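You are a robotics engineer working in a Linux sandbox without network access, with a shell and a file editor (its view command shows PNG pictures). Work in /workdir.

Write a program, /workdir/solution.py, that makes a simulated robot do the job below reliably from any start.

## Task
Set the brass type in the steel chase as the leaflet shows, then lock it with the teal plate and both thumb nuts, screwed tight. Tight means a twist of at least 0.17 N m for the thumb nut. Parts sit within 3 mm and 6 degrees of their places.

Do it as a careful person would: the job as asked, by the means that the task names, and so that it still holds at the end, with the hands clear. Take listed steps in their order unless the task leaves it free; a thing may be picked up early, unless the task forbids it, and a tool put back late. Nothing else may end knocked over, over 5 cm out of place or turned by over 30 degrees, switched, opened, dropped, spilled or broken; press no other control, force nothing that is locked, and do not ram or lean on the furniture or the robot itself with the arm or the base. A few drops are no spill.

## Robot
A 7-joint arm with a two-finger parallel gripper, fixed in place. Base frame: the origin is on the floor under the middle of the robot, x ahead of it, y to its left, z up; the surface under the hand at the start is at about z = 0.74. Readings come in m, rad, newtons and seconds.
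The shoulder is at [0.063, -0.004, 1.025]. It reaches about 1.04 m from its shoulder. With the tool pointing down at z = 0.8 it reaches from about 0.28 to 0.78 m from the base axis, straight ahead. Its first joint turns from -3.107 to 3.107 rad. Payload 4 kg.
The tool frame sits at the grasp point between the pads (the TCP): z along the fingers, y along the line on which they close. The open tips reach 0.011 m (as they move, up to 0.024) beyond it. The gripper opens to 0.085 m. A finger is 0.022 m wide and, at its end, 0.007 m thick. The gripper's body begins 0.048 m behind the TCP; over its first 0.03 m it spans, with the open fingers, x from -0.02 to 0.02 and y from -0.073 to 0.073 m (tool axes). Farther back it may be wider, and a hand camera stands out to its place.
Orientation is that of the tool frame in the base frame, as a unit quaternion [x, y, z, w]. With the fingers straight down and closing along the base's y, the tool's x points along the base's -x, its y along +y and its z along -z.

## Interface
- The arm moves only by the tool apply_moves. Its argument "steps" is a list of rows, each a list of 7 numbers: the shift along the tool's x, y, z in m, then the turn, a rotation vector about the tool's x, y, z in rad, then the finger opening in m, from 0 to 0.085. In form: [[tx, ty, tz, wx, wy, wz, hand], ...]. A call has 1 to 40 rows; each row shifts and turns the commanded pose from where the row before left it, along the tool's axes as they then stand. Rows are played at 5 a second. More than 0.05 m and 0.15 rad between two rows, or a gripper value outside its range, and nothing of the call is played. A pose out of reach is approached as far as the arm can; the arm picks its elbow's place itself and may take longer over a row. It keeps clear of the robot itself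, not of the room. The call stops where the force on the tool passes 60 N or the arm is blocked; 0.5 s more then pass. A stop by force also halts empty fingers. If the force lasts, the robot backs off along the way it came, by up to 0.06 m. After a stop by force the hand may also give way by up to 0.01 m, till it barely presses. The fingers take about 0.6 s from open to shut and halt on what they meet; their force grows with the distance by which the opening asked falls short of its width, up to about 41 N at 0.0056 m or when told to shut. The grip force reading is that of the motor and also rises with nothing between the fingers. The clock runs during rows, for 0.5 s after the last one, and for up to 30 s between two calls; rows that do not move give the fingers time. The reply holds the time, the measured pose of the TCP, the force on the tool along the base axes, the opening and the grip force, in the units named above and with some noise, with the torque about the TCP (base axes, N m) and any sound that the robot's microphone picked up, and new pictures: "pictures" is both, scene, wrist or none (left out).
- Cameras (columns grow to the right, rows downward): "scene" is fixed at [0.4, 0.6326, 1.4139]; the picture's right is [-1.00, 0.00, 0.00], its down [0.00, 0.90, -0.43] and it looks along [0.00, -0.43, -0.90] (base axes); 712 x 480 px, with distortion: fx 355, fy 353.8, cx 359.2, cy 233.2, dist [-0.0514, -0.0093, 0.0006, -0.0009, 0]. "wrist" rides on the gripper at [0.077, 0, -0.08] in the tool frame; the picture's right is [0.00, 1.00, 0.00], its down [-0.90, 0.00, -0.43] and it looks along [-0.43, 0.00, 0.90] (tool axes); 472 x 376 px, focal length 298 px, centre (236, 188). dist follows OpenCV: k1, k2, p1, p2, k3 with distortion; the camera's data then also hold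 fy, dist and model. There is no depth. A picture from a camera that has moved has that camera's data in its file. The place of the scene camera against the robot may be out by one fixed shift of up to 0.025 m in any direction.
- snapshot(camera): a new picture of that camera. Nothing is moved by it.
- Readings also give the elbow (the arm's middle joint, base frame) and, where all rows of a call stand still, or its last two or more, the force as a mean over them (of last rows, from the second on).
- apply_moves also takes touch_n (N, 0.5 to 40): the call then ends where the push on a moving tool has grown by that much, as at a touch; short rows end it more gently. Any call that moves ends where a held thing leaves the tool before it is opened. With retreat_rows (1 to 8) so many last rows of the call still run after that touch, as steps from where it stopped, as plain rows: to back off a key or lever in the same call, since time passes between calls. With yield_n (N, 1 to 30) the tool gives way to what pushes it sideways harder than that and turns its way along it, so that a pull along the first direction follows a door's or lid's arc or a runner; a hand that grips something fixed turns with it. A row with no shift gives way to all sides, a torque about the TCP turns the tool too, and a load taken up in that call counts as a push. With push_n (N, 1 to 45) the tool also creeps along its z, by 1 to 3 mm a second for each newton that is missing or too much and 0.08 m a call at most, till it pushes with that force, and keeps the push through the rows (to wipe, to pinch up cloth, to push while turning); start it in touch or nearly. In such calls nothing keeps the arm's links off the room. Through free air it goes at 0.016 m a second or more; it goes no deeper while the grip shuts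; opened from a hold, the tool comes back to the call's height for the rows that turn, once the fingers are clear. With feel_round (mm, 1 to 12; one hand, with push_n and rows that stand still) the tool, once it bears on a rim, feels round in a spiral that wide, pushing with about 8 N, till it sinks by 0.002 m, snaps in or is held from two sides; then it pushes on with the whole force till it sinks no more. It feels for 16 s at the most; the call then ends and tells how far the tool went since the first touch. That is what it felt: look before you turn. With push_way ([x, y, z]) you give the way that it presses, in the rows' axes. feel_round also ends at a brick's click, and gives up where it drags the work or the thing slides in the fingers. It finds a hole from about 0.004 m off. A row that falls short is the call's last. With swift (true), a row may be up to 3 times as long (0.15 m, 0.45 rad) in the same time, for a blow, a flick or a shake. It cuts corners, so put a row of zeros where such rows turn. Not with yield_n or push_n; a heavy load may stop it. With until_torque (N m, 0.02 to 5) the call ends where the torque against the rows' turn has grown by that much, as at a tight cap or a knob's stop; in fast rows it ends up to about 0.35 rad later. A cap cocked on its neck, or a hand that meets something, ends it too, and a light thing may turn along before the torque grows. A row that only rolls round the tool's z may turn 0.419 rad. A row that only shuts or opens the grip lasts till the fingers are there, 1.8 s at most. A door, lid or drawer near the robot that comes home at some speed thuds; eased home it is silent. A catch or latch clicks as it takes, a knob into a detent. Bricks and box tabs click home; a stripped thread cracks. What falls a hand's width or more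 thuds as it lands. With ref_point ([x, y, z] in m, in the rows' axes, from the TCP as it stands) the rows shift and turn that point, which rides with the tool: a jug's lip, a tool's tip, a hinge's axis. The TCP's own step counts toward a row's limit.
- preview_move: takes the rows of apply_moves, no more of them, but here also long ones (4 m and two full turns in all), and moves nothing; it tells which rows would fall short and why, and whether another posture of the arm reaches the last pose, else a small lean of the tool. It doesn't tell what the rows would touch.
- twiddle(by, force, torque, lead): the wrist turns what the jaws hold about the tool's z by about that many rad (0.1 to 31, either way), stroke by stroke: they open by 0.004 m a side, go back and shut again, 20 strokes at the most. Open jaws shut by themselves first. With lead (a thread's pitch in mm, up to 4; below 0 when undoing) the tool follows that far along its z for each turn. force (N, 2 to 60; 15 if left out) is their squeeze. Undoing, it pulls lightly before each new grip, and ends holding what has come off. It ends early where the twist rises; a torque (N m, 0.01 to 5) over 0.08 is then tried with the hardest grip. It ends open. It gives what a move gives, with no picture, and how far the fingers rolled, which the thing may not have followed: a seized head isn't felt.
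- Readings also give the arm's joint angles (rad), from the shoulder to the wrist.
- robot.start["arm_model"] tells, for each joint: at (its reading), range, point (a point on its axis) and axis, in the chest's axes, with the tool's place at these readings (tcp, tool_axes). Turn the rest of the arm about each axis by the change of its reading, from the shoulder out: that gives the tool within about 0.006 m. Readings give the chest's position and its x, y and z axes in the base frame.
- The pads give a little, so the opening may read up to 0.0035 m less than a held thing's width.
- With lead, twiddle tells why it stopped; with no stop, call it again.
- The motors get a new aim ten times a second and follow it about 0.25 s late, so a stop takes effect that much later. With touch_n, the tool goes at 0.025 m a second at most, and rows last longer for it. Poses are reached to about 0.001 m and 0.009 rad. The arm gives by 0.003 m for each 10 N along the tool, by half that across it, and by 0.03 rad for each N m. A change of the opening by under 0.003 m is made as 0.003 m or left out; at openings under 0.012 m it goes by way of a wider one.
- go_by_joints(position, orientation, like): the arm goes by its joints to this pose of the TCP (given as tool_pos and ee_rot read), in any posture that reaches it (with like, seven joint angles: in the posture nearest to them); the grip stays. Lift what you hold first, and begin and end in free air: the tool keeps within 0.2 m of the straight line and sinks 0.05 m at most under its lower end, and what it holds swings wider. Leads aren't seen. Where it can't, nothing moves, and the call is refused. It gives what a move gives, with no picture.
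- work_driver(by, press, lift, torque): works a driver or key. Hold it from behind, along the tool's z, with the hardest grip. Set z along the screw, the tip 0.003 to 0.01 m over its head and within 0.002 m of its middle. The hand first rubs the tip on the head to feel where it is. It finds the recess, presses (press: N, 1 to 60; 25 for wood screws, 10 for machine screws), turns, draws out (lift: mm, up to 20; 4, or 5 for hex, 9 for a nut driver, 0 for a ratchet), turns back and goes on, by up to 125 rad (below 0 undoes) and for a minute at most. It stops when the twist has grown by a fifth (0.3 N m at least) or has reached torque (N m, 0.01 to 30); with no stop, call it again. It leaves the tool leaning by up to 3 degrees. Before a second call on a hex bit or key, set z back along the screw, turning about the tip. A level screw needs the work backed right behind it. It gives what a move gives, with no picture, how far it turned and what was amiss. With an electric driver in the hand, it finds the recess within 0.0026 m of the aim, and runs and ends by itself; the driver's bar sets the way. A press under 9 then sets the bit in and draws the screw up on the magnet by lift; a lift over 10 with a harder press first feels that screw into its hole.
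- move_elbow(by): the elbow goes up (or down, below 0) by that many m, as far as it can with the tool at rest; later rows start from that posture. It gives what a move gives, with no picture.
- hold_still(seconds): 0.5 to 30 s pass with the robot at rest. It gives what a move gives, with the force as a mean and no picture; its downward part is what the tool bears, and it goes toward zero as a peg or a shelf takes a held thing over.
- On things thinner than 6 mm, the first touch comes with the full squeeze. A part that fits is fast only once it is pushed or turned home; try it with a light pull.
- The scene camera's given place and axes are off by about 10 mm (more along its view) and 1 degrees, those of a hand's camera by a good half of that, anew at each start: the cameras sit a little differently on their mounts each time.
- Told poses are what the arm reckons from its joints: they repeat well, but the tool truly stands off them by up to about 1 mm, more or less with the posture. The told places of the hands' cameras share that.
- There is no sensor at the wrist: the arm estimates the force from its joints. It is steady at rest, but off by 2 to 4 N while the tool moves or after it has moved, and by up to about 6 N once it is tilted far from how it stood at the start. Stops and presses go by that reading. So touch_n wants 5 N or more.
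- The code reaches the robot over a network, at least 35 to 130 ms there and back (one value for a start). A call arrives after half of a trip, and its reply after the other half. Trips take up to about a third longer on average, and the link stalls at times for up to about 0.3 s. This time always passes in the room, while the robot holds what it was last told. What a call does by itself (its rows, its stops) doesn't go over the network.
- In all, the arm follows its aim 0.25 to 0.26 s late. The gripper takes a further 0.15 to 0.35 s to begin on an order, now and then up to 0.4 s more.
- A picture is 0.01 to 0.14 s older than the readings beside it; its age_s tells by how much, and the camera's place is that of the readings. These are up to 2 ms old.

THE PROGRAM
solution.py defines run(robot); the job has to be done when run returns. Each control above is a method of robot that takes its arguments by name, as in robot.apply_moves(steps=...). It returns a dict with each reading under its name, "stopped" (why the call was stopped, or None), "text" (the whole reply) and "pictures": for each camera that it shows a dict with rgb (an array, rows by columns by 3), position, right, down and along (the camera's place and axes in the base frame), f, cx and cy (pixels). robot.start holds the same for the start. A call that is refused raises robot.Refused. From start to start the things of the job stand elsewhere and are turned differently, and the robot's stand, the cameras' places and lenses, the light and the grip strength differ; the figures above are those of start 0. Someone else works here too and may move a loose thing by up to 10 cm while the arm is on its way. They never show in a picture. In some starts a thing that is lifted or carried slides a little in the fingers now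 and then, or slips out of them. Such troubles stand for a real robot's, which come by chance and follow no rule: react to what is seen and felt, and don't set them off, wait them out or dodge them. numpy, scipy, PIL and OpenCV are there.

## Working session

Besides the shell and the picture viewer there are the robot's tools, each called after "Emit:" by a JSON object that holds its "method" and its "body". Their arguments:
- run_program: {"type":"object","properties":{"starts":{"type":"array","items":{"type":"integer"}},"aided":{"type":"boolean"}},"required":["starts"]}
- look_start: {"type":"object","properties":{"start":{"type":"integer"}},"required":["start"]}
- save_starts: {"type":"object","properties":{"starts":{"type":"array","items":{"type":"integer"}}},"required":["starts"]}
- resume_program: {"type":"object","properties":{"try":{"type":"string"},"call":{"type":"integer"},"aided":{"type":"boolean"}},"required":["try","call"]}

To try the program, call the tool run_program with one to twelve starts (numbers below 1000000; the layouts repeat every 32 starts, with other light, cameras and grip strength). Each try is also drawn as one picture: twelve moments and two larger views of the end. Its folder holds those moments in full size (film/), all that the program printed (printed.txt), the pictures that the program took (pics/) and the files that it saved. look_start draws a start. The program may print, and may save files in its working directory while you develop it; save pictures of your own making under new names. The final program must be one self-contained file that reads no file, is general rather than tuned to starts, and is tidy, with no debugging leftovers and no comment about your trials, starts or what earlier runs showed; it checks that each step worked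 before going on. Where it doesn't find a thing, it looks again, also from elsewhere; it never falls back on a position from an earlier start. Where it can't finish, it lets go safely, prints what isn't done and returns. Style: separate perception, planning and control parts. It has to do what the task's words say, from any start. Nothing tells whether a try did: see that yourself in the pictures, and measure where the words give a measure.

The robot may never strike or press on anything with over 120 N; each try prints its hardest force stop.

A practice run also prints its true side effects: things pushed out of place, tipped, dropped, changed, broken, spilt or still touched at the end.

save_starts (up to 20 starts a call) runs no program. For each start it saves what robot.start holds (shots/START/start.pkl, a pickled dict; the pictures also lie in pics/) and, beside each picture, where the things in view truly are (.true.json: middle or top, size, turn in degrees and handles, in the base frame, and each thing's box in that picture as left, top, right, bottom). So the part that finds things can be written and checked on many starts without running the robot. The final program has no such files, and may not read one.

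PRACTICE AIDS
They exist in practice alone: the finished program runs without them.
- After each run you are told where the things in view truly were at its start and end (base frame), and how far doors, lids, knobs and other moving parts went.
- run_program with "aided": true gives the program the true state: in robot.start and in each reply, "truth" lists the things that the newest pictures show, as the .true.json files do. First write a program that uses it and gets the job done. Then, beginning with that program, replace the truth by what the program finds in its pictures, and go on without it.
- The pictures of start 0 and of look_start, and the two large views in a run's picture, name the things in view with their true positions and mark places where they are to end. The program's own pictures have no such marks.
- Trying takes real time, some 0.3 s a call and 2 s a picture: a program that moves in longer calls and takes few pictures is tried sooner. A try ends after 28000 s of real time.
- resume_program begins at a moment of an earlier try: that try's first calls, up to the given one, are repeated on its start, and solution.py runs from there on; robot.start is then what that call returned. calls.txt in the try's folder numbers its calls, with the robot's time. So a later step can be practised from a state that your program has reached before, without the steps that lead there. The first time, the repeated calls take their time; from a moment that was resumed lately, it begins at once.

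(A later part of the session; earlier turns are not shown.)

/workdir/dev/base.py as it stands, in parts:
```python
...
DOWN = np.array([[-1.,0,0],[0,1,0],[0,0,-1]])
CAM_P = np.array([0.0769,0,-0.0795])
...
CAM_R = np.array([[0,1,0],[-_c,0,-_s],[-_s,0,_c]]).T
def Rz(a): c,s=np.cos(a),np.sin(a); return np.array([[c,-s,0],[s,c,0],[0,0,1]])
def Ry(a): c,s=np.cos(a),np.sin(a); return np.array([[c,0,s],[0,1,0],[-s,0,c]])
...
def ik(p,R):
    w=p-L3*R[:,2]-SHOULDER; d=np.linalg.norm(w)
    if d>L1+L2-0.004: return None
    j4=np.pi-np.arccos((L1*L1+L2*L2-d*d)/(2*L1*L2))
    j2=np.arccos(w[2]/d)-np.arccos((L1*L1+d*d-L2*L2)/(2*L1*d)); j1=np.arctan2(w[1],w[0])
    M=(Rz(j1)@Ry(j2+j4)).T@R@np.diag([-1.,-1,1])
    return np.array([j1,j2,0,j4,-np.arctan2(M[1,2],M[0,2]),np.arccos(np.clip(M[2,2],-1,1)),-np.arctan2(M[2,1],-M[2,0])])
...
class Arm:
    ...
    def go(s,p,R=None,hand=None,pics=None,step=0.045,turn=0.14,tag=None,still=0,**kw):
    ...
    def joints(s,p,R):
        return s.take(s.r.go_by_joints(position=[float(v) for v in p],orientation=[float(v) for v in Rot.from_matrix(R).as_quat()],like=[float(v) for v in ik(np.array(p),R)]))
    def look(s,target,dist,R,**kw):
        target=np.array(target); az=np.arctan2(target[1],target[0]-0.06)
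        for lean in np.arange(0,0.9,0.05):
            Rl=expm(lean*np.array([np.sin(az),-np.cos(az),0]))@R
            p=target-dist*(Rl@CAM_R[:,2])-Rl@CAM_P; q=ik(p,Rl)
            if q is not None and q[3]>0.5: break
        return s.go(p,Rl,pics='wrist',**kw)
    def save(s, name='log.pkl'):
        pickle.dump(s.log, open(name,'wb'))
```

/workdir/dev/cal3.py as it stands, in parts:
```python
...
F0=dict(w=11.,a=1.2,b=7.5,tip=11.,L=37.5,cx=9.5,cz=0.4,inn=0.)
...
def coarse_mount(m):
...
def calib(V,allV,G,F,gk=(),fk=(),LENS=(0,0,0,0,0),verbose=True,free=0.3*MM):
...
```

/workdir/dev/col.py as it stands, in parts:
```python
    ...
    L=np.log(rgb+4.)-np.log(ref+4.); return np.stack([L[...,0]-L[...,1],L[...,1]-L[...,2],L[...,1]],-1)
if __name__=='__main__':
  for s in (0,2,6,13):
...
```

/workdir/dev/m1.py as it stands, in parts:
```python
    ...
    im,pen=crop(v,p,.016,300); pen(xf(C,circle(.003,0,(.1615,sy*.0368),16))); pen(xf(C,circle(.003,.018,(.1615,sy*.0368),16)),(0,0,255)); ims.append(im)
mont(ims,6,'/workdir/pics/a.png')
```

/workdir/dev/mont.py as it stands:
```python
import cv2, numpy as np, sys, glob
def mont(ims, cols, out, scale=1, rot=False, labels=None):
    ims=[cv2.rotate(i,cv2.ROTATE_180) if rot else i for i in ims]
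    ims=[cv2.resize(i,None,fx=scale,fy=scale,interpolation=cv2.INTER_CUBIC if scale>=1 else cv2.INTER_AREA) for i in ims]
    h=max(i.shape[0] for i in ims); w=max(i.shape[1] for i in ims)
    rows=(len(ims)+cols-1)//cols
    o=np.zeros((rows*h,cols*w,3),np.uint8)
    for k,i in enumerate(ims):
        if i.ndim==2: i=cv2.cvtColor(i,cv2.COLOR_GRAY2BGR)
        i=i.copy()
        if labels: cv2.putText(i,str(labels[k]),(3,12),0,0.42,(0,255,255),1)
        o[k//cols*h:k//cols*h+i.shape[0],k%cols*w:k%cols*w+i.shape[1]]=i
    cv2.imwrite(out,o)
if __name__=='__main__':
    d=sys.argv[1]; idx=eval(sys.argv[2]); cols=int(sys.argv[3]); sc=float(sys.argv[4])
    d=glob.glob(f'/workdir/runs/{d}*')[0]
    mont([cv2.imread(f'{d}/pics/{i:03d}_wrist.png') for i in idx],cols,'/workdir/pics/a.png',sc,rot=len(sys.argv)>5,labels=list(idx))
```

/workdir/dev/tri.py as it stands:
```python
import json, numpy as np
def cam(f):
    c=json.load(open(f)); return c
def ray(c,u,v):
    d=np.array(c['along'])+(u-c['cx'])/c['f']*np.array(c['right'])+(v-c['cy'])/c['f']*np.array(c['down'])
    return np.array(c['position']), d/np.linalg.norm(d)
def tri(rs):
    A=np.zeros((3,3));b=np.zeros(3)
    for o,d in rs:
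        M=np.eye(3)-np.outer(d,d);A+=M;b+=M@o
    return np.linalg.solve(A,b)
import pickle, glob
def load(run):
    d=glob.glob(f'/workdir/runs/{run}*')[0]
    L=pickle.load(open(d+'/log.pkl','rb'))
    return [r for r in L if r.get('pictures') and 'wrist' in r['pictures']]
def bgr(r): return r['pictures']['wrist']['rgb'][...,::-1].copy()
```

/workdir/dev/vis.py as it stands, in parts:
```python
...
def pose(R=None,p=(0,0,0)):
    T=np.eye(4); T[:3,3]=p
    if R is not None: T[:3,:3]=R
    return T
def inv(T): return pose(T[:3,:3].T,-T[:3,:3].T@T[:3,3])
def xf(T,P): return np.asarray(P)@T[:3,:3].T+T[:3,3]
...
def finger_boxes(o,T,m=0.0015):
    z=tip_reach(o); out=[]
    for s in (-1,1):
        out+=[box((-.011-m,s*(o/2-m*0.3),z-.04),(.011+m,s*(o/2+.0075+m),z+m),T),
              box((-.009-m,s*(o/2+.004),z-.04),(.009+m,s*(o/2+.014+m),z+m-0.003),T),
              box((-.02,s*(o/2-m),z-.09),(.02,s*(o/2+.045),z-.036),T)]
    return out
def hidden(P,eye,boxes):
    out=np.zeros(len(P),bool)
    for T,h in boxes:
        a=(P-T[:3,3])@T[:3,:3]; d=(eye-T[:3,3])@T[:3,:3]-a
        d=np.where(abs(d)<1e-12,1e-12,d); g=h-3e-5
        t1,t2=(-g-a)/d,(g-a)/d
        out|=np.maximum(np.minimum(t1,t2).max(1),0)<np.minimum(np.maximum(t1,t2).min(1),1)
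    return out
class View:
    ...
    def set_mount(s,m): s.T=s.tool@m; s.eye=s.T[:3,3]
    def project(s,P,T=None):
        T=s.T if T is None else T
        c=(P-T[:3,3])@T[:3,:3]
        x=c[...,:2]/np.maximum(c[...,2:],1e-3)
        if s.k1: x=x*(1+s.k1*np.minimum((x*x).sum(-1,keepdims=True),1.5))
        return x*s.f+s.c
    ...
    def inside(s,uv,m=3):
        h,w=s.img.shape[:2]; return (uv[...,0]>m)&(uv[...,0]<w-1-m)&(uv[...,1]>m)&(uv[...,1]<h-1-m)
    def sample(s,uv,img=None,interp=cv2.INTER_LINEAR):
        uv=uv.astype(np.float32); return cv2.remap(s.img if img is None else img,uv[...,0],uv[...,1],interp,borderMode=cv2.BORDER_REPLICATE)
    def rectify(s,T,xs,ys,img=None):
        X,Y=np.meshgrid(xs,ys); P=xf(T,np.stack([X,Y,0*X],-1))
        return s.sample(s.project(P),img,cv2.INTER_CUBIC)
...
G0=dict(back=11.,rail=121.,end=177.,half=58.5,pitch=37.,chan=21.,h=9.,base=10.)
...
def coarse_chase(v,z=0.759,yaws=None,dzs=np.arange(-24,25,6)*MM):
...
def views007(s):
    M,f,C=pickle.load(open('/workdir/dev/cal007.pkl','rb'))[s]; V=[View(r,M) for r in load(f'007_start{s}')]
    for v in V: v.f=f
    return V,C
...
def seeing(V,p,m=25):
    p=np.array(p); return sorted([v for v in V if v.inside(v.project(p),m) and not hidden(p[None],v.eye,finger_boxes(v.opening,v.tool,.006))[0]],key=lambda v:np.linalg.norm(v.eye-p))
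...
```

View /workdir/start0/pics/000_scene.png

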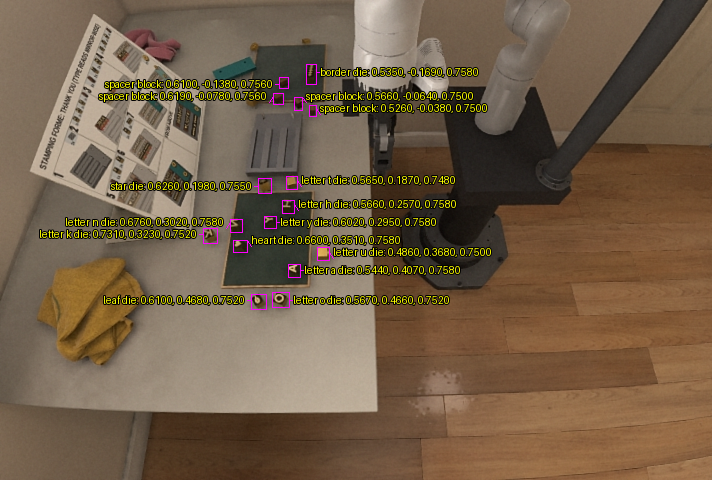

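```bash
cd /workdir/dev; cat > m2.py <<'E'
from vis import *
V,C=views007(0)
print(C)
xs=np.arange(0.48,0.80,.0005); ys=np.arange(0.0,-0.32,-.0005)
out=[]
for p in ([.66,-.2,.75],[.6,-.22,.75]):
  for v in seeing(V,p)[:1]:
    im=v.rectify(pose(p=(0,0,.754)),xs,ys)[...,::-1].clip(0,255).astype(np.uint8).copy()
    for g in range(0,640,40):
        im[g,::4]=im[::4,g]=(255,100,0); cv2.putText(im,'%d'%round(xs[g]*1000),(g,10),0,.35,(0,255,255)); cv2.putText(im,'%d'%round(ys[g]*1000),(0,g),0,.35,(0,255,255))
    out.append(im)
mont(out,2,'/workdir/pics/a.png')
E
python3 m2.py
```

```text
[[-0.001  1.    -0.001  0.612]
 [-1.    -0.001 -0.002  0.153]
 [-0.002  0.001  1.     0.751]
 [ 0.     0.     0.     1.   ]]
```

View /workdir/pics/a.png

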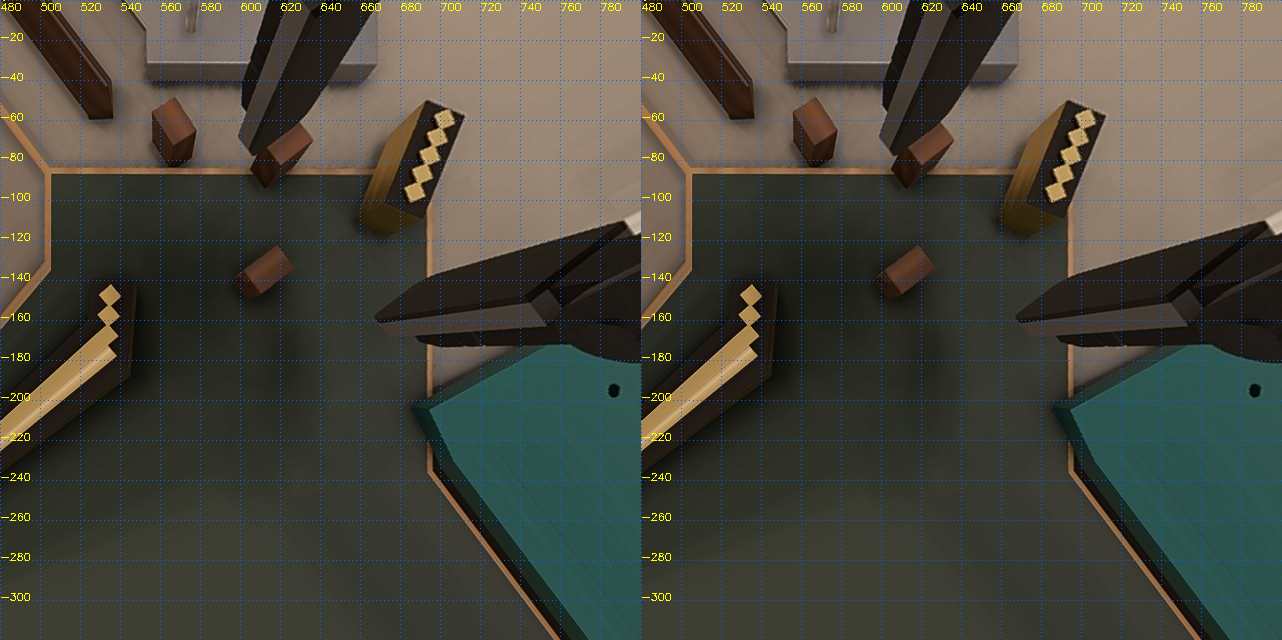

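```bash
cd /workdir/dev; cat > m2.py <<'E'
from vis import *
def mosaic(V,xs,ys,z):
    X,Y=np.meshgrid(xs,ys); P=np.stack([X,Y,0*X+z],-1); best=np.full(X.shape,-1e9); out=np.zeros(X.shape+(3,),np.float32)
    for v in V:
        uv=v.project(P); ok=v.inside(uv)&~hidden(P.reshape(-1,3),v.eye,finger_boxes(v.opening,v.tool,.004)).reshape(X.shape)
        sc=np.where(ok,-np.hypot(X-v.eye[0],Y-v.eye[1]),-1e10); m=sc>best; best[m]=sc[m]; out[m]=v.sample(uv)[m]
    return out[...,::-1].clip(0,255).astype(np.uint8).copy()
if __name__=='__main__':
  V,C=views007(0)
  xs=np.arange(0.48,0.84,.0005); ys=np.arange(-0.1,-0.40,-.0005)
  im=mosaic([v for v in V if v.tag=='survey'],xs,ys,.755)
  for g in range(0,720,40):
    im[::4,g]=(255,100,0); cv2.putText(im,'%d'%round(xs[g]*1000),(g,10),0,.35,(0,255,255))
    if g<600: im[g,::4]=(255,100,0); cv2.putText(im,'%d'%round(ys[g]*1000),(0,g),0,.35,(0,255,255))
  cv2.imwrite('/workdir/pics/a.png',im)
E
python3 m2.py
```

```text
(no output)
```

View /workdir/pics/a.png

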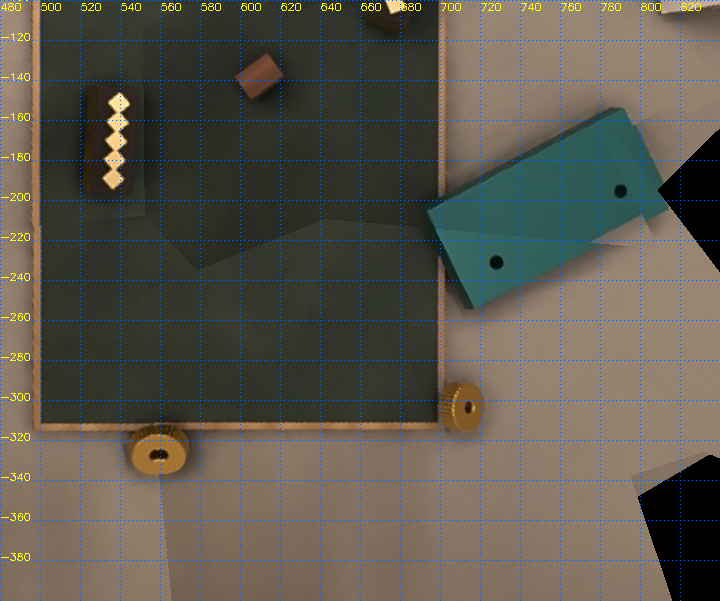

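```bash
cd /workdir/dev; cat > m3.py <<'E'
from vis import *
import json
A=[];
for i in range(32):
    s=pickle.load(open(f'/workdir/shots/{i}/start.pkl','rb')); w=s['pictures']['wrist']
    T=pose(Rot.from_quat(s['ee_rot']).as_matrix(),s['tool_pos']); C=pose(np.array([w['right'],w['down'],w['along']]).T,w['position']); M=inv(T)@C
    th=json.load(open(f'/workdir/shots/{i}/pics/000_scene.true.json'))['things']
    P=np.array([t['centre'] for t in th if 'die' in t['name'] or 'spacer' in t['name'] or 'nut' in t['name']or 'plate' in t['name']]); r=np.hypot(P[:,0]-.06,P[:,1]); az=np.degrees(np.arctan2(P[:,1],P[:,0]-.06))
    print(i,np.round(s['tool_pos'],2),(M[:3,3]*1000).round(1),M[0,2].round(3),w['f'],w['rgb'].shape[:2],'r %.2f %.2f az %d %d'%(r.min(),r.max(),az.min(),az.max()),min(t['foot_top_z'][0] for t in th),sum(t['tilt']>45 for t in th),sum(3<t['tilt']<45 for t in th),[(t['name'],t['size']) for t in th if 'nut' in t['name'] or 'plate' in t['name']][:2])
E
python3 m3.py
```

```text
0 [0.38 0.29 0.99] [ 77.    0.2 -79.9] -0.43 298.0 (376, 472) r 0.47 0.74 az -19 42 0.74 2 1 []
1 [ 0.44 -0.14  1.06] [ 76.9  -0.1 -79.8] -0.429 298.0 (376, 472) r 0.52 0.79 az -14 39 0.74 2 1 []
2 [0.37 0.26 1.07] [ 76.8  -0.2 -79.5] -0.43 298.0 (376, 472) r 0.41 0.81 az -7 49 0.74 2 0 []
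3 [0.37 0.28 1.03] [ 77.1   0.2 -79.2] -0.431 298.0 (376, 472) r 0.43 0.69 az -36 35 0.74 1 2 []
4 [0.47 0.02 1.09] [ 76.7   0.2 -79.6] -0.43 298.0 (376, 472) r 0.46 0.73 az -28 37 0.74 0 2 []
5 [ 0.51 -0.2   1.05] [ 77.2  -0.2 -79.6] -0.43 298.0 (376, 472) r 0.52 0.78 az -23 36 0.74 1 1 []
6 [ 0.49 -0.24  1.02] [ 77.1   0.1 -79.4] -0.43 298.0 (376, 472) r 0.35 0.65 az -32 44 0.74 1 1 []
7 [0.46 0.03 1.06] [ 77.2  -0.3 -79.6] -0.43 298.0 (376, 472) r 0.37 0.70 az -18 50 0.74 2 1 []
8 [ 0.54 -0.05  0.99] [ 77.1  -0.3 -79.7] -0.43 298.0 (376, 472) r 0.41 0.69 az -29 37 0.74 0 1 []
9 [0.46 0.01 1.04] [ 76.6  -0.1 -79.6] -0.43 298.0 (376, 472) r 0.48 0.71 az -31 33 0.74 3 1 []
10 [0.35 0.3  1.  ] [ 77.1  -0.2 -79.5] -0.431 298.0 (376, 472) r 0.42 0.72 az -12 49 0.74 1 1 []
11 [ 0.41 -0.18  1.08] [ 76.8  -0.3 -79.4] -0.431 298.0 (376, 472) r 0.43 0.68 az -28 44 0.74 1 3 []
12 [ 0.54 -0.06  0.99] [ 77.   -0.2 -79.3] -0.432 298.0 (376, 472) r 0.47 0.77 az -20 40 0.74 1 2 []
13 [ 0.5  -0.09  0.99] [ 77.   -0.1 -79.4] -0.431 298.0 (376, 472) r 0.47 0.74 az -23 37 0.74 3 0 []
14 [ 0.46 -0.    1.03] [ 76.7   0.2 -79.5] -0.429 298.0 (376, 472) r 0.50 0.75 az -21 38 0.74 1 2 []
15 [0.42 0.19 1.04] [ 76.9  -0.2 -79.4] -0.43 298.0 (376, 472) r 0.48 0.84 az -20 40 0.74 0 1 []
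16 [0.47 0.27 1.05] [ 77.    0.1 -79.5] -0.431 298.0 (376, 472) r 0.42 0.74 az -19 47 0.74 2 1 []
17 [0.31 0.34 1.08] [ 76.7   0.1 -79.4] -0.428 298.0 (376, 472) r 0.44 0.66 az -34 38 0.74 1 4 []
18 [ 0.44 -0.19  1.06] [ 76.9   0.4 -79.7] -0.428 298.0 (376, 472) r 0.36 0.61 az -37 41 0.74 1 0 []
19 [0.5  0.28 1.  ] [ 76.7   0.2 -79.4] -0.431 298.0 (376, 472) r 0.42 0.74 az -18 46 0.74 1 1 []
20 [0.42 0.13 1.08] [ 76.9   0.4 -79.4] -0.429 298.0 (376, 472) r 0.45 0.69 az -29 41 0.74 0 0 []
21 [0.34 0.31 1.06] [ 76.7  -0.  -79.1] -0.431 298.0 (376, 472) r 0.41 0.73 az -15 48 0.74 1 1 []
22 [0.32 0.33 1.03] [ 77.   -0.1 -79.5] -0.43 298.0 (376, 472) r 0.41 0.74 az -18 47 0.74 0 1 []
23 [0.34 0.27 1.05] [ 77.1   0.1 -79.2] -0.43 298.0 (376, 472) r 0.36 0.66 az -22 45 0.74 1 0 []
24 [ 0.51 -0.19  1.04] [ 76.3  -0.  -78.7] -0.429 298.0 (376, 472) r 0.41 0.73 az -14 52 0.74 1 1 []
25 [ 0.32 -0.27  1.06] [ 76.7   0.2 -79.5] -0.43 298.0 (376, 472) r 0.43 0.65 az -27 36 0.74 0 2 []
26 [0.44 0.14 1.07] [ 77.   -0.1 -79.6] -0.429 298.0 (376, 472) r 0.46 0.77 az -18 40 0.74 2 1 []
27 [0.4  0.18 1.01] [ 76.9   0.5 -79.3] -0.43 298.0 (376, 472) r 0.43 0.79 az -12 49 0.74 1 1 []
28 [0.31 0.29 1.03] [ 76.7   0.3 -79.5] -0.43 298.0 (376, 472) r 0.49 0.69 az -31 34 0.74 0 0 []
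29 [0.37 0.27 1.01] [ 76.5   0.1 -79.3] -0.429 298.0 (376, 472) r 0.41 0.67 az -27 43 0.74 1 0 []
30 [ 0.47 -0.27  1.01] [ 76.9   0.3 -79.6] -0.428 298.0 (376, 472) r 0.47 0.71 az -27 33 0.74 1 3 []
31 [ 0.45 -0.11  1.04] [ 77.    0.1 -79.8] -0.43 298.0 (376, 472) r 0.47 0.74 az -17 46 0.74 1 0 []
```

```bash
cd /workdir; cat > solution.py <<'E'
import sys; sys.path.insert(0,'/workdir/dev')
from cal3 import *
import cal3, vis
G=dict(back=11.15,rail=121.8,end=178.8,half=59.,pitch=37.33,chan=21.2,h=9.,base=10.5)
F=dict(w=11.,a=0.8,b=5.85,tip=11,L=37.4,cx=9.5,cz=1.8,inn=-0.42)
cal3.F0.update(F); vis.G0.update(G)
def run(robot):
    a = Arm(robot); V=[]; first=True
    for r,azs in ((0.68,np.linspace(55,-50,7)),(0.42,np.linspace(-50,55,5))):
        for az in np.radians(azs):
            R=Rz(az+np.pi)@Ry(0.444)@DOWN
            p=np.array([0.06+r*np.cos(az),r*np.sin(az),1.13])-R@CAM_P
            if first: a.joints(p,R); first=False
            V.append(View(a.go(p,R,pics='wrist',tag='over',still=1)))
    m=copy.copy(V[0]); m.img=np.median([v.img for v in V],0).astype(np.float32); m.tool=np.eye(4)
    M0=coarse_mount(m)
    for v in V: v.set_mount(M0)
    res=[coarse_chase(v,dzs=[0]) for v in V]
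    sc,C=max(res,key=lambda r:r[0]); print(np.round([r[0] for r in res],2),C[:3,3])
    c=xf(C,[.085,0,.005])
    for yaw,tilt,d in ((1.57,0,0.17),(1.57,0.35,0.24),(2.3,0.1,0.22),(3.14,0,0.22),(-2.4,0,0.22),(-1.57,0.35,0.22),(-1.57,0,0.17),(-0.7,0,0.22)):
        a.look(c,d,Rz(yaw)@Ry(tilt)@DOWN,tag='chase',still=1)
    a.save()
E
python3 - <<'E'
import sys; sys.path.insert(0,'/workdir/dev')
from base import *
R=Rz(np.pi)@Ry(0.444)@DOWN; print(R@CAM_R[:,2], R@CAM_P)
for r in (.42,.68): print(ik(np.array([.06+r,0,1.13])-R@CAM_P,R))
E
time python3 dev/mock.py 0
```

```text
[-2.81622023e-04  3.44887509e-20 -9.99978185e-01] [ 3.52942008e-02 -4.32229301e-18  1.04824517e-01]
[ 8.18389029e-17 -7.10456616e-02  0.00000000e+00  2.10253376e+00
  1.42022443e-16  6.66104554e-01 -2.96157422e-16]
[ 4.02604741e-17  5.20218056e-01  0.00000000e+00  1.32493392e+00
  9.28415942e-17  8.52440677e-01 -2.08050900e-16]
[0.1 0.1 0.1 0.1 0.1 0.1 0.1 0.1 0.1 0.1 0.1 0.1] [0.612 0.097 0.75 ]
real	0m5.232s
user	0m5.441s
sys	0m0.316s
```

Emit:
{"method": "run_program", "body": {"starts": [0,1,9,11,15,17,18,27], "aided": true}}

```text
start 0: the program ran to its end; ended at 52 s after 21 calls; force stops 0; side effects: none; picture: runs/008_start0/film.png
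truly, at the start (base frame, m): spacer block middle [0.61, -0.138, 0.756], turned 127.0 degrees; letter k die middle [0.731, 0.323, 0.752], turned -156.0 degrees; letter n die middle [0.676, 0.302, 0.758], turned -81.0 degrees; letter a die middle [0.544, 0.407, 0.758], turned -93.0 degrees; letter h die middle [0.566, 0.257, 0.758], turned -95.0 degrees; letter t die middle [0.565, 0.187, 0.748], turned -78.0 degrees; spacer block middle [0.566, -0.064, 0.75], turned -147.0 degrees; spacer block middle [0.526, -0.038, 0.75], turned 3.0 degrees; heart die middle [0.66, 0.351, 0.758], turned -96.0 degrees; letter u die middle [0.486, 0.368, 0.75], turned 92.0 degrees; letter o die middle [0.567, 0.466, 0.752], turned -22.0 degrees; letter y die middle [0.602, 0.295, 0.758], turned -83.0 degrees; leaf die middle [0.61, 0.468, 0.752], turned 34.0 degrees; spacer block middle [0.619, -0.078, 0.756], turned -52.0 degrees; border die middle [0.535, -0.169, 0.758], turned -94.0 degrees; star die middle [0.626, 0.198, 0.755], turned -50.0 degrees
truly, at the end (base frame, m): letter k die middle [0.731, 0.323, 0.752], turned -156.0 degrees; letter n die middle [0.676, 0.302, 0.758], turned -81.0 degrees; letter a die middle [0.544, 0.407, 0.758], turned -93.0 degrees; letter h die middle [0.566, 0.257, 0.758], turned -95.0 degrees; letter t die middle [0.565, 0.187, 0.748], turned -78.0 degrees; spacer block middle [0.566, -0.064, 0.75], turned -147.0 degrees; spacer block middle [0.526, -0.038, 0.75], turned 3.0 degrees; heart die middle [0.66, 0.351, 0.758], turned -96.0 degrees; letter u die middle [0.486, 0.368, 0.75], turned 92.0 degrees; letter o die middle [0.567, 0.466, 0.752], turned -22.0 degrees; letter y die middle [0.602, 0.295, 0.758], turned -83.0 degrees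; leaf die middle [0.61, 0.468, 0.752], turned 34.0 degrees; spacer block middle [0.619, -0.078, 0.756], turned -52.0 degrees; border die middle [0.535, -0.169, 0.758], turned -94.0 degrees; star die middle [0.626, 0.198, 0.755], turned -50.0 degrees; border die middle [0.682, -0.087, 0.758], turned -112.0 degrees
[0.1  0.09 0.19 0.35 0.11 0.09 0.1  0.08 0.11 0.3  0.16 0.09] [0.613 0.151 0.75 ]

start 1: the program ran to its end; ended at 53 s after 21 calls; force stops 0; side effects: none; picture: runs/008_start1/film.png
truly, at the start (base frame, m): spacer block middle [0.581, -0.136, 0.756], turned 157.0 degrees; letter k die middle [0.68, 0.314, 0.758], turned -14.0 degrees; letter n die middle [0.681, 0.355, 0.758], turned -137.0 degrees; letter a die middle [0.702, 0.459, 0.75], turned 7.0 degrees; letter h die middle [0.706, 0.184, 0.75], turned -11.0 degrees; letter t die middle [0.672, 0.215, 0.758], turned 47.0 degrees; spacer block middle [0.678, -0.052, 0.75], turned 100.0 degrees; spacer block middle [0.642, -0.078, 0.756], turned 76.0 degrees; heart die middle [0.754, 0.333, 0.754], turned -101.0 degrees; letter u die middle [0.567, 0.424, 0.758], turned -47.0 degrees; letter o die middle [0.658, 0.402, 0.758], turned -157.0 degrees; letter y die middle [0.641, 0.313, 0.758], turned 133.0 degrees; leaf die middle [0.625, 0.468, 0.752], turned 149.0 degrees; spacer block middle [0.574, -0.036, 0.75], turned 169.0 degrees; border die middle [0.678, -0.115, 0.758], turned -92.0 degrees; star die middle [0.592, 0.242, 0.758], turned 84.0 degrees
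truly, at the end (base frame, m): spacer block middle [0.581, -0.136, 0.756], turned 157.0 degrees; letter k die middle [0.68, 0.314, 0.758], turned -14.0 degrees; letter n die middle [0.681, 0.355, 0.758], turned -137.0 degrees; letter a die middle [0.702, 0.459, 0.75], turned 7.0 degrees; letter h die middle [0.706, 0.184, 0.75], turned -11.0 degrees; letter t die middle [0.672, 0.215, 0.758], turned 47.0 degrees; spacer block middle [0.678, -0.052, 0.75], turned 100.0 degrees; spacer block middle [0.642, -0.078, 0.756], turned 76.0 degrees; heart die middle [0.754, 0.333, 0.754], turned -101.0 degrees; letter u die middle [0.567, 0.424, 0.758], turned -47.0 degrees; letter o die middle [0.658, 0.402, 0.758], turned -157.0 degrees; letter y die middle [0.641, 0.313, 0.758], turned 133.0 degrees; leaf die middle [0.625, 0.468, 0.752], turned 149.0 degrees; spacer block middle [0.574, -0.036, 0.75], turned 169.0 degrees; border die middle [0.678, -0.115, 0.758], turned -92.0 degrees; star die middle [0.592, 0.242, 0.758], turned 84.0 degrees
[0.11 0.1  0.16 0.27 0.11 0.09 0.11 0.11 0.09 0.25 0.1  0.1 ] [0.657 0.157 0.75 ]

start 9: the program ran to its end; ended at 51 s after 21 calls; force stops 0; side effects: none; picture: runs/008_start9/film.png
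truly, at the start (base frame, m): spacer block middle [0.614, -0.228, 0.756], turned -86.0 degrees; letter k die middle [0.738, 0.197, 0.752], turned -86.0 degrees; letter n die middle [0.637, 0.252, 0.758], turned 74.0 degrees; letter a die middle [0.641, 0.353, 0.755], turned -55.0 degrees; letter h die middle [0.56, 0.192, 0.758], turned 30.0 degrees; letter t die middle [0.565, 0.096, 0.75], turned -6.0 degrees; spacer block middle [0.518, -0.228, 0.756], turned 36.0 degrees; spacer block middle [0.588, -0.286, 0.756], turned -178.0 degrees; heart die middle [0.713, 0.2, 0.748], turned -161.0 degrees; letter u die middle [0.537, 0.314, 0.758], turned -151.0 degrees; letter o die middle [0.666, 0.309, 0.758], turned -90.0 degrees; letter y die middle [0.72, 0.265, 0.749], turned -133.0 degrees; leaf die middle [0.586, 0.313, 0.758], turned -159.0 degrees; spacer block middle [0.515, -0.189, 0.756], turned -92.0 degrees; border die middle [0.543, -0.293, 0.758], turned -121.0 degrees; star die middle [0.513, 0.15, 0.758], turned -23.0 degrees
truly, at the end (base frame, m): spacer block middle [0.614, -0.228, 0.756], turned -86.0 degrees; letter k die middle [0.738, 0.197, 0.752], turned -86.0 degrees; letter n die middle [0.637, 0.252, 0.758], turned 74.0 degrees; letter a die middle [0.641, 0.353, 0.755], turned -55.0 degrees; letter h die middle [0.56, 0.192, 0.758], turned 30.0 degrees; letter t die middle [0.565, 0.096, 0.75], turned -6.0 degrees; spacer block middle [0.518, -0.228, 0.756], turned 36.0 degrees; spacer block middle [0.588, -0.286, 0.756], turned -178.0 degrees; heart die middle [0.713, 0.2, 0.748], turned -161.0 degrees; letter u die middle [0.537, 0.314, 0.758], turned -151.0 degrees; letter o die middle [0.666, 0.309, 0.758], turned -90.0 degrees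; letter y die middle [0.72, 0.265, 0.749], turned -133.0 degrees; leaf die middle [0.586, 0.313, 0.758], turned -159.0 degrees; spacer block middle [0.515, -0.189, 0.756], turned -92.0 degrees; border die middle [0.543, -0.293, 0.758], turned -121.0 degrees; star die middle [0.513, 0.15, 0.758], turned -23.0 degrees
[0.09 0.09 0.08 0.24 0.16 0.11 0.12 0.09 0.26 0.24 0.11 0.08] [0.61  0.049 0.75 ]

start 11: the program ran to its end; ended at 53 s after 21 calls; force stops 0; side effects: none; picture: runs/008_start11/film.png
truly, at the start (base frame, m): spacer block middle [0.536, -0.208, 0.756], turned -93.0 degrees; letter k die middle [0.666, 0.29, 0.752], turned -57.0 degrees; letter n die middle [0.552, 0.301, 0.758], turned -94.0 degrees; letter a die middle [0.53, 0.359, 0.758], turned -179.0 degrees; letter h die middle [0.507, 0.235, 0.758], turned -97.0 degrees; letter t die middle [0.586, 0.173, 0.758], turned -131.0 degrees; spacer block middle [0.475, -0.116, 0.753], turned 173.0 degrees; spacer block middle [0.484, -0.153, 0.756], turned 48.0 degrees; heart die middle [0.655, 0.25, 0.752], turned -91.0 degrees; letter u die middle [0.448, 0.376, 0.752], turned -66.0 degrees; letter o die middle [0.602, 0.404, 0.754], turned 128.0 degrees; letter y die middle [0.61, 0.305, 0.758], turned 143.0 degrees; leaf die middle [0.549, 0.402, 0.752], turned 43.0 degrees; spacer block middle [0.485, -0.226, 0.756], turned -36.0 degrees; border die middle [0.537, -0.121, 0.757], turned -147.0 degrees; star die middle [0.51, 0.139, 0.749], turned -104.0 degrees
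truly, at the end (base frame, m): spacer block middle [0.536, -0.208, 0.756], turned -93.0 degrees; letter k die middle [0.666, 0.29, 0.752], turned -57.0 degrees; letter n die middle [0.552, 0.301, 0.758], turned -94.0 degrees; letter a die middle [0.53, 0.359, 0.758], turned -179.0 degrees; letter h die middle [0.507, 0.235, 0.758], turned -97.0 degrees; letter t die middle [0.586, 0.173, 0.758], turned -131.0 degrees; spacer block middle [0.475, -0.116, 0.753], turned 173.0 degrees; spacer block middle [0.484, -0.153, 0.756], turned 48.0 degrees; heart die middle [0.655, 0.25, 0.752], turned -91.0 degrees; letter u die middle [0.448, 0.376, 0.752], turned -66.0 degrees; letter o die middle [0.602, 0.404, 0.754], turned 128.0 degrees; letter y die middle [0.61, 0.305, 0.758], turned 143.0 degrees; leaf die middle [0.549, 0.402, 0.752], turned 43.0 degrees; spacer block middle [0.485, -0.226, 0.756], turned -36.0 degrees; border die middle [0.537, -0.121, 0.757], turned -147.0 degrees; star die middle [0.51, 0.139, 0.749], turned -104.0 degrees
[0.1  0.09 0.11 0.26 0.11 0.09 0.08 0.12 0.13 0.26 0.19 0.08] [0.561 0.107 0.75 ]

start 15: the program ran to its end; ended at 52 s after 21 calls; force stops 0; side effects: none; picture: runs/008_start15/film.png
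truly, at the start (base frame, m): spacer block middle [0.548, -0.186, 0.756], turned 178.0 degrees; letter k die middle [0.664, 0.356, 0.758], turned 36.0 degrees; letter n die middle [0.816, 0.363, 0.752], turned 72.0 degrees; letter a die middle [0.544, 0.407, 0.758], turned -93.0 degrees; letter h die middle [0.537, 0.196, 0.755], turned -138.0 degrees; letter t die middle [0.66, 0.239, 0.758], turned -87.0 degrees; spacer block middle [0.577, -0.062, 0.75], turned 156.0 degrees; spacer block middle [0.522, -0.142, 0.756], turned -84.0 degrees; heart die middle [0.728, 0.323, 0.752], turned 151.0 degrees; letter u die middle [0.499, 0.219, 0.752], turned 4.0 degrees; letter o die middle [0.66, 0.407, 0.758], turned -86.0 degrees; letter y die middle [0.612, 0.361, 0.758], turned -110.0 degrees; leaf die middle [0.599, 0.432, 0.758], turned 136.0 degrees; spacer block middle [0.66, -0.055, 0.75], turned -128.0 degrees; border die middle [0.644, -0.184, 0.758], turned -52.0 degrees; star die middle [0.62, 0.252, 0.758], turned -153.0 degrees
truly, at the end (base frame, m): spacer block middle [0.548, -0.186, 0.756], turned 178.0 degrees; letter k die middle [0.664, 0.356, 0.758], turned 36.0 degrees; letter n die middle [0.816, 0.363, 0.752], turned 72.0 degrees; letter a die middle [0.544, 0.407, 0.758], turned -93.0 degrees; letter h die middle [0.537, 0.196, 0.755], turned -138.0 degrees; letter t die middle [0.66, 0.239, 0.758], turned -87.0 degrees; spacer block middle [0.577, -0.062, 0.75], turned 156.0 degrees; spacer block middle [0.522, -0.142, 0.756], turned -84.0 degrees; heart die middle [0.728, 0.323, 0.752], turned 151.0 degrees; letter u die middle [0.499, 0.219, 0.752], turned 4.0 degrees; letter o die middle [0.66, 0.407, 0.758], turned -86.0 degrees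; letter y die middle [0.612, 0.361, 0.758], turned -110.0 degrees; leaf die middle [0.599, 0.432, 0.758], turned 136.0 degrees; spacer block middle [0.66, -0.055, 0.75], turned -128.0 degrees; star die middle [0.62, 0.252, 0.758], turned -153.0 degrees; border die middle [0.755, -0.109, 0.752], turned -139.0 degrees
[0.11 0.08 0.16 0.25 0.11 0.1  0.1  0.09 0.12 0.28 0.15 0.07] [0.609 0.153 0.75 ]

start 17: the program ran to its end; ended at 51 s after 21 calls; force stops 0; side effects: none; picture: runs/008_start17/film.png
truly, at the start (base frame, m): spacer block middle [0.55, -0.152, 0.75], turned 37.0 degrees; letter k die middle [0.661, 0.19, 0.752], turned 5.0 degrees; letter n die middle [0.654, 0.233, 0.754], turned -16.0 degrees; letter a die middle [0.614, 0.353, 0.754], turned 140.0 degrees; letter h die middle [0.514, 0.153, 0.758], turned 146.0 degrees; letter t die middle [0.584, 0.113, 0.758], turned 125.0 degrees; spacer block middle [0.475, -0.281, 0.756], turned -111.0 degrees; spacer block middle [0.544, -0.221, 0.756], turned -68.0 degrees; heart die middle [0.61, 0.251, 0.758], turned -96.0 degrees; letter u die middle [0.446, 0.239, 0.754], turned 29.0 degrees; letter o die middle [0.521, 0.365, 0.752], turned -35.0 degrees; letter y die middle [0.552, 0.195, 0.758], turned -83.0 degrees; leaf die middle [0.514, 0.297, 0.758], turned -47.0 degrees; spacer block middle [0.489, -0.164, 0.75], turned -51.0 degrees; border die middle [0.603, -0.169, 0.756], turned 31.0 degrees; star die middle [0.497, 0.083, 0.75], turned 14.0 degrees
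truly, at the end (base frame, m): spacer block middle [0.55, -0.152, 0.75], turned 37.0 degrees; letter k die middle [0.661, 0.19, 0.752], turned 5.0 degrees; letter n die middle [0.654, 0.233, 0.754], turned -16.0 degrees; letter a die middle [0.614, 0.353, 0.754], turned 140.0 degrees; letter h die middle [0.514, 0.153, 0.758], turned 146.0 degrees; letter t die middle [0.584, 0.113, 0.758], turned 125.0 degrees; spacer block middle [0.475, -0.281, 0.756], turned -111.0 degrees; spacer block middle [0.544, -0.221, 0.756], turned -68.0 degrees; heart die middle [0.61, 0.251, 0.758], turned -96.0 degrees; letter u die middle [0.446, 0.239, 0.754], turned 29.0 degrees; letter o die middle [0.521, 0.365, 0.752], turned -35.0 degrees; letter y die middle [0.552, 0.195, 0.758], turned -83.0 degrees; leaf die middle [0.514, 0.297, 0.758], turned -47.0 degrees; spacer block middle [0.489, -0.164, 0.75], turned -51.0 degrees; border die middle [0.603, -0.169, 0.756], turned 31.0 degrees; star die middle [0.497, 0.083, 0.75], turned 14.0 degrees
[0.11 0.08 0.11 0.14 0.13 0.11 0.09 0.11 0.21 0.27 0.11 0.09] [0.56  0.056 0.75 ]

start 18: the program ran to its end; ended at 51 s after 21 calls; force stops 0; side effects: none; picture: runs/008_start18/film.png
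truly, at the start (base frame, m): spacer block middle [0.425, -0.28, 0.756], turned -157.0 degrees; letter k die middle [0.578, 0.226, 0.758], turned -82.0 degrees; letter n die middle [0.502, 0.251, 0.758], turned -94.0 degrees; letter a die middle [0.523, 0.361, 0.752], turned -179.0 degrees; letter h die middle [0.473, 0.147, 0.758], turned -57.0 degrees; letter t die middle [0.417, 0.09, 0.752], turned -46.0 degrees; spacer block middle [0.508, -0.151, 0.75], turned -77.0 degrees; spacer block middle [0.508, -0.201, 0.756], turned -138.0 degrees; heart die middle [0.622, 0.24, 0.752], turned -103.0 degrees; letter u die middle [0.386, 0.155, 0.75], turned 91.0 degrees; letter o die middle [0.567, 0.297, 0.758], turned -48.0 degrees; letter y die middle [0.502, 0.195, 0.758], turned -83.0 degrees; leaf die middle [0.451, 0.352, 0.752], turned -26.0 degrees; spacer block middle [0.435, -0.193, 0.756], turned 11.0 degrees; border die middle [0.495, -0.293, 0.758], turned -15.0 degrees; star die middle [0.516, 0.152, 0.758], turned -175.0 degrees
truly, at the end (base frame, m): spacer block middle [0.425, -0.28, 0.756], turned -157.0 degrees; letter k die middle [0.578, 0.226, 0.758], turned -82.0 degrees; letter n die middle [0.502, 0.251, 0.758], turned -94.0 degrees; letter a die middle [0.523, 0.361, 0.752], turned -179.0 degrees; letter h die middle [0.473, 0.147, 0.758], turned -57.0 degrees; letter t die middle [0.417, 0.09, 0.752], turned -46.0 degrees; spacer block middle [0.508, -0.151, 0.75], turned -77.0 degrees; spacer block middle [0.508, -0.201, 0.756], turned -138.0 degrees; heart die middle [0.622, 0.24, 0.752], turned -103.0 degrees; letter u die middle [0.386, 0.155, 0.75], turned 91.0 degrees; letter o die middle [0.567, 0.297, 0.758], turned -48.0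 degrees; letter y die middle [0.502, 0.195, 0.758], turned -83.0 degrees; leaf die middle [0.451, 0.352, 0.752], turned -26.0 degrees; spacer block middle [0.435, -0.193, 0.756], turned 11.0 degrees; border die middle [0.495, -0.293, 0.758], turned -15.0 degrees; star die middle [0.516, 0.152, 0.758], turned -175.0 degrees
[0.12 0.08 0.1  0.14 0.11 0.08 0.07 0.13 0.34 0.32 0.13 0.11] [0.51  0.054 0.75 ]

start 27: the program ran to its end; ended at 53 s after 21 calls; force stops 1, the hardest at 60 N; side effects: none; picture: runs/008_start27/film.png
truly, at the start (base frame, m): spacer block middle [0.508, 0.04, 0.75], turned 170.0 degrees; letter k die middle [0.61, 0.395, 0.758], turned 0.0 degrees; letter n die middle [0.595, 0.437, 0.758], turned -32.0 degrees; letter a die middle [0.622, 0.559, 0.752], turned 113.0 degrees; letter h die middle [0.564, 0.383, 0.758], turned -127.0 degrees; letter t die middle [0.479, 0.404, 0.758], turned 89.0 degrees; spacer block middle [0.544, 0.019, 0.756], turned -99.0 degrees; spacer block middle [0.484, -0.066, 0.756], turned 74.0 degrees; heart die middle [0.687, 0.446, 0.752], turned 124.0 degrees; letter u die middle [0.449, 0.339, 0.755], turned 116.0 degrees; letter o die middle [0.569, 0.511, 0.758], turned -180.0 degrees; letter y die middle [0.683, 0.392, 0.752], turned 44.0 degrees; leaf die middle [0.501, 0.514, 0.758], turned -20.0 degrees; spacer block middle [0.499, -0.101, 0.756], turned -159.0 degrees; border die middle [0.589, 0.007, 0.758], turned -101.0 degrees; star die middle [0.558, 0.31, 0.758], turned 30.0 degrees
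truly, at the end (base frame, m): spacer block middle [0.508, 0.04, 0.75], turned 170.0 degrees; letter k die middle [0.61, 0.395, 0.758], turned 0.0 degrees; letter n die middle [0.595, 0.437, 0.758], turned -32.0 degrees; letter a die middle [0.622, 0.559, 0.752], turned 113.0 degrees; letter h die middle [0.564, 0.383, 0.758], turned -127.0 degrees; letter t die middle [0.479, 0.404, 0.758], turned 89.0 degrees; spacer block middle [0.544, 0.019, 0.756], turned -99.0 degrees; spacer block middle [0.484, -0.066, 0.756], turned 74.0 degrees; heart die middle [0.687, 0.446, 0.752], turned 124.0 degrees; letter u die middle [0.449, 0.339, 0.755], turned 116.0 degrees; letter o die middle [0.569, 0.511, 0.758], turned -180.0 degrees; letter y die middle [0.683, 0.392, 0.752], turned 44.0 degrees; leaf die middle [0.501, 0.514, 0.758], turned -20.0 degrees; spacer block middle [0.499, -0.101, 0.756], turned -159.0 degrees; border die middle [0.589, 0.007, 0.758], turned -101.0 degrees; star die middle [0.558, 0.31, 0.758], turned 30.0 degrees
[0.1  0.08 0.26 0.12 0.08 0.06 0.05 0.09 0.1  0.19 0.28 0.09] [0.56  0.254 0.75 ]
```

```bash
cd /workdir; cat runs/008_start27/calls.txt | cut -c1-200; python3 - <<'E'
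import pickle
L=pickle.load(open('/workdir/runs/008_start27/log.pkl','rb'))
for i,r in enumerate(L):
    if r.get('stopped'): print(i,r['stopped'],r['tool_pos'],r['contact_force'],r['joint angles'],r['elbow'],r['text'][:600]); print(L[i-1]['tool_pos'],L[i-1]['joint angles'])
E
ls runs/008_start27/film
```

```text
1 7.9 s go_by_joints
2 8.9 s apply_moves
3 10.8 s apply_moves
4 12.7 s apply_moves
5 14.6 s apply_moves
6 16.6 s apply_moves
7 18.4 s apply_moves
8 20.2 s apply_moves
9 22.2 s apply_moves
10 23.8 s apply_moves
11 25.5 s apply_moves
12 27.2 s apply_moves
13 28.8 s apply_moves
14 39.0 s apply_moves
15 40.5 s apply_moves
16 42.5 s apply_moves
17 44.7 s apply_moves
18 46.8 s apply_moves
19 48.9 s apply_moves
20 50.3 s apply_moves
21 52.5 s apply_moves
8 stopped in row 5: the force on the tool passed its limit at 60 N (the readings are from after the stop); the commanded pose is now the measured one [0.5522, -0.4028, 1.0351] [-0.3, -2.2, -3.1] [-0.379, 0.499, 0.482, 1.386, -0.309, 0.846, 0.113] [0.247, -0.0811, 1.3932] time_s: 20.2
tool_pos: [0.5522, -0.4028, 1.0351]
ee_rot: [0.897, -0.376, 0.22, 0.078]
contact_force: [-0.3, -2.2, -3.1]
wrist_torque: [0.1, -0.31, 0.04]
opening: 0.0808
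finger_force: 0.0
joint angles: [-0.379, 0.499, 0.482, 1.386, -0.309, 0.846, 0.113]
elbow: [0.247, -0.0811, 1.3932]
joints allow a turn about the tool's z of: [3.665, -3.84]
chest position: [-0.0, 0.0001, 1.0247]
chest axes: [[1.0, 0.0, 0.0001], [0.0, 1.0, 0.0], [-0.0001, 0.0, 1.0]]
stops so far: 1, the hardest at 60 N
stopped in row 5: the force on the tool passed its limit at 60 N (the readings are from after the stop); the c
[0.6028, -0.3464, 1.0252] [-0.351, 0.527, 0.374, 1.342, -0.288, 0.869, 0.206]
00_0s.png
01_8s.png
02_8s.png
03_15s.png
04_20s.png
05_25s.png
06_25s.png
07_39s.png
08_45s.png
09_50s.png
10_50s.png
11_53s.png
```

View /workdir/shots/27/pics/000_scene.png

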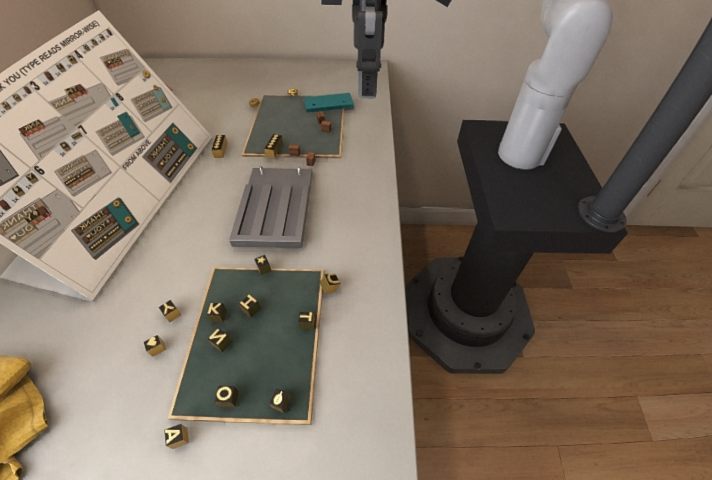

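```bash
cd /workdir/dev; cat > m4.py <<'E'
from cal3 import *
from m2 import mosaic
import cal3, vis
G=dict(back=11.15,rail=121.8,end=178.8,half=59.,pitch=37.33,chan=21.2,h=9.,base=10.5)
F=dict(w=11.,a=0.8,b=5.85,tip=11,L=37.4,cx=9.5,cz=1.8,inn=-0.42)
cal3.F0.update(F); vis.G0.update(G)
out={};ims=[]
for s in (0,1,9,11,15,17,18,27):
    A=[View(r) for r in load(f'008_start{s}') if r['tag'] in('chase','over')]; V=[v for v in A if v.tag=='chase']
    M,C,m,fi=calib(V,A,G,F,[],[],(1,0,0,0,0))
    out[s]=(M,float(m.f[0]),C)
    for v in A: v.set_mount(M); v.f=out[s][1]
    im=mosaic([v for v in A if v.tag=='over'],C[0,3]+np.arange(-.3,.6,.003),C[1,3]+np.arange(.65,-.95,-.003),.74)
    im[::33,::3]=im[::3,::33]=(255,100,0); ims.append(im)
pickle.dump(out,open('cal008.pkl','wb'))
mont(ims,4,'/workdir/pics/a.png')
E
python3 m4.py
```

```text
mount [-9.816  0.392 11.445] [ 0.071 -0.371 -0.039] f [299.4 299.4] [235.5 187.5] 0.0 chase [612.    152.484 752.118] [  0.009   0.121 -90.04 ] med 0.179 0.107
mount [-0.031  0.609  4.906] [ 0.871  0.438 -0.521] f [300.2 300.2] [235.5 187.5] 0.0 chase [562.173  52.893 752.074] [ -0.096   0.102 -89.874] med 0.214 0.104
mount [-1.748 -0.994 -3.092] [ 0.157 -0.507 -0.321] f [299.9 299.9] [235.5 187.5] 0.0 chase [612.305  52.696 751.774] [ -0.036   0.057 -89.979] med 0.233 0.08
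mount [-1.941  0.759 -5.484] [ 0.345  0.51  -0.641] f [299.6 299.6] [235.5 187.5] 0.0 chase [561.185 102.164 751.238] [ -0.197   0.114 -89.596] med 0.215 0.091
mount [ 0.469  1.003 -7.192] [ 0.705 -0.493  0.348] f [299.8 299.8] [235.5 187.5] 0.0 chase [611.914 152.561 751.856] [ -0.087   0.277 -90.006] med 0.235 0.082
mount [-0.031  0.609  4.906] [ 0.871  0.438 -0.521] f [300.2 300.2] [235.5 187.5] 0.0 chase [562.173  52.893 752.074] [ -0.096   0.102 -89.874] med 0.214 0.104
mount [-10.173  -5.129   6.878] [ 0.067 -0.278  0.267] f [299.9 299.9] [235.5 187.5] -0.0 chase [511.569  52.571 752.495] [ -0.074   0.115 -90.132] med 0.171 0.127
mount [-1.102  5.386 -0.851] [ 0.182  0.148 -0.385] f [300.3 300.3] [235.5 187.5] 0.0 chase [561.413 252.274 751.344] [ -0.174   0.053 -90.026] med 0.201 0.084
```

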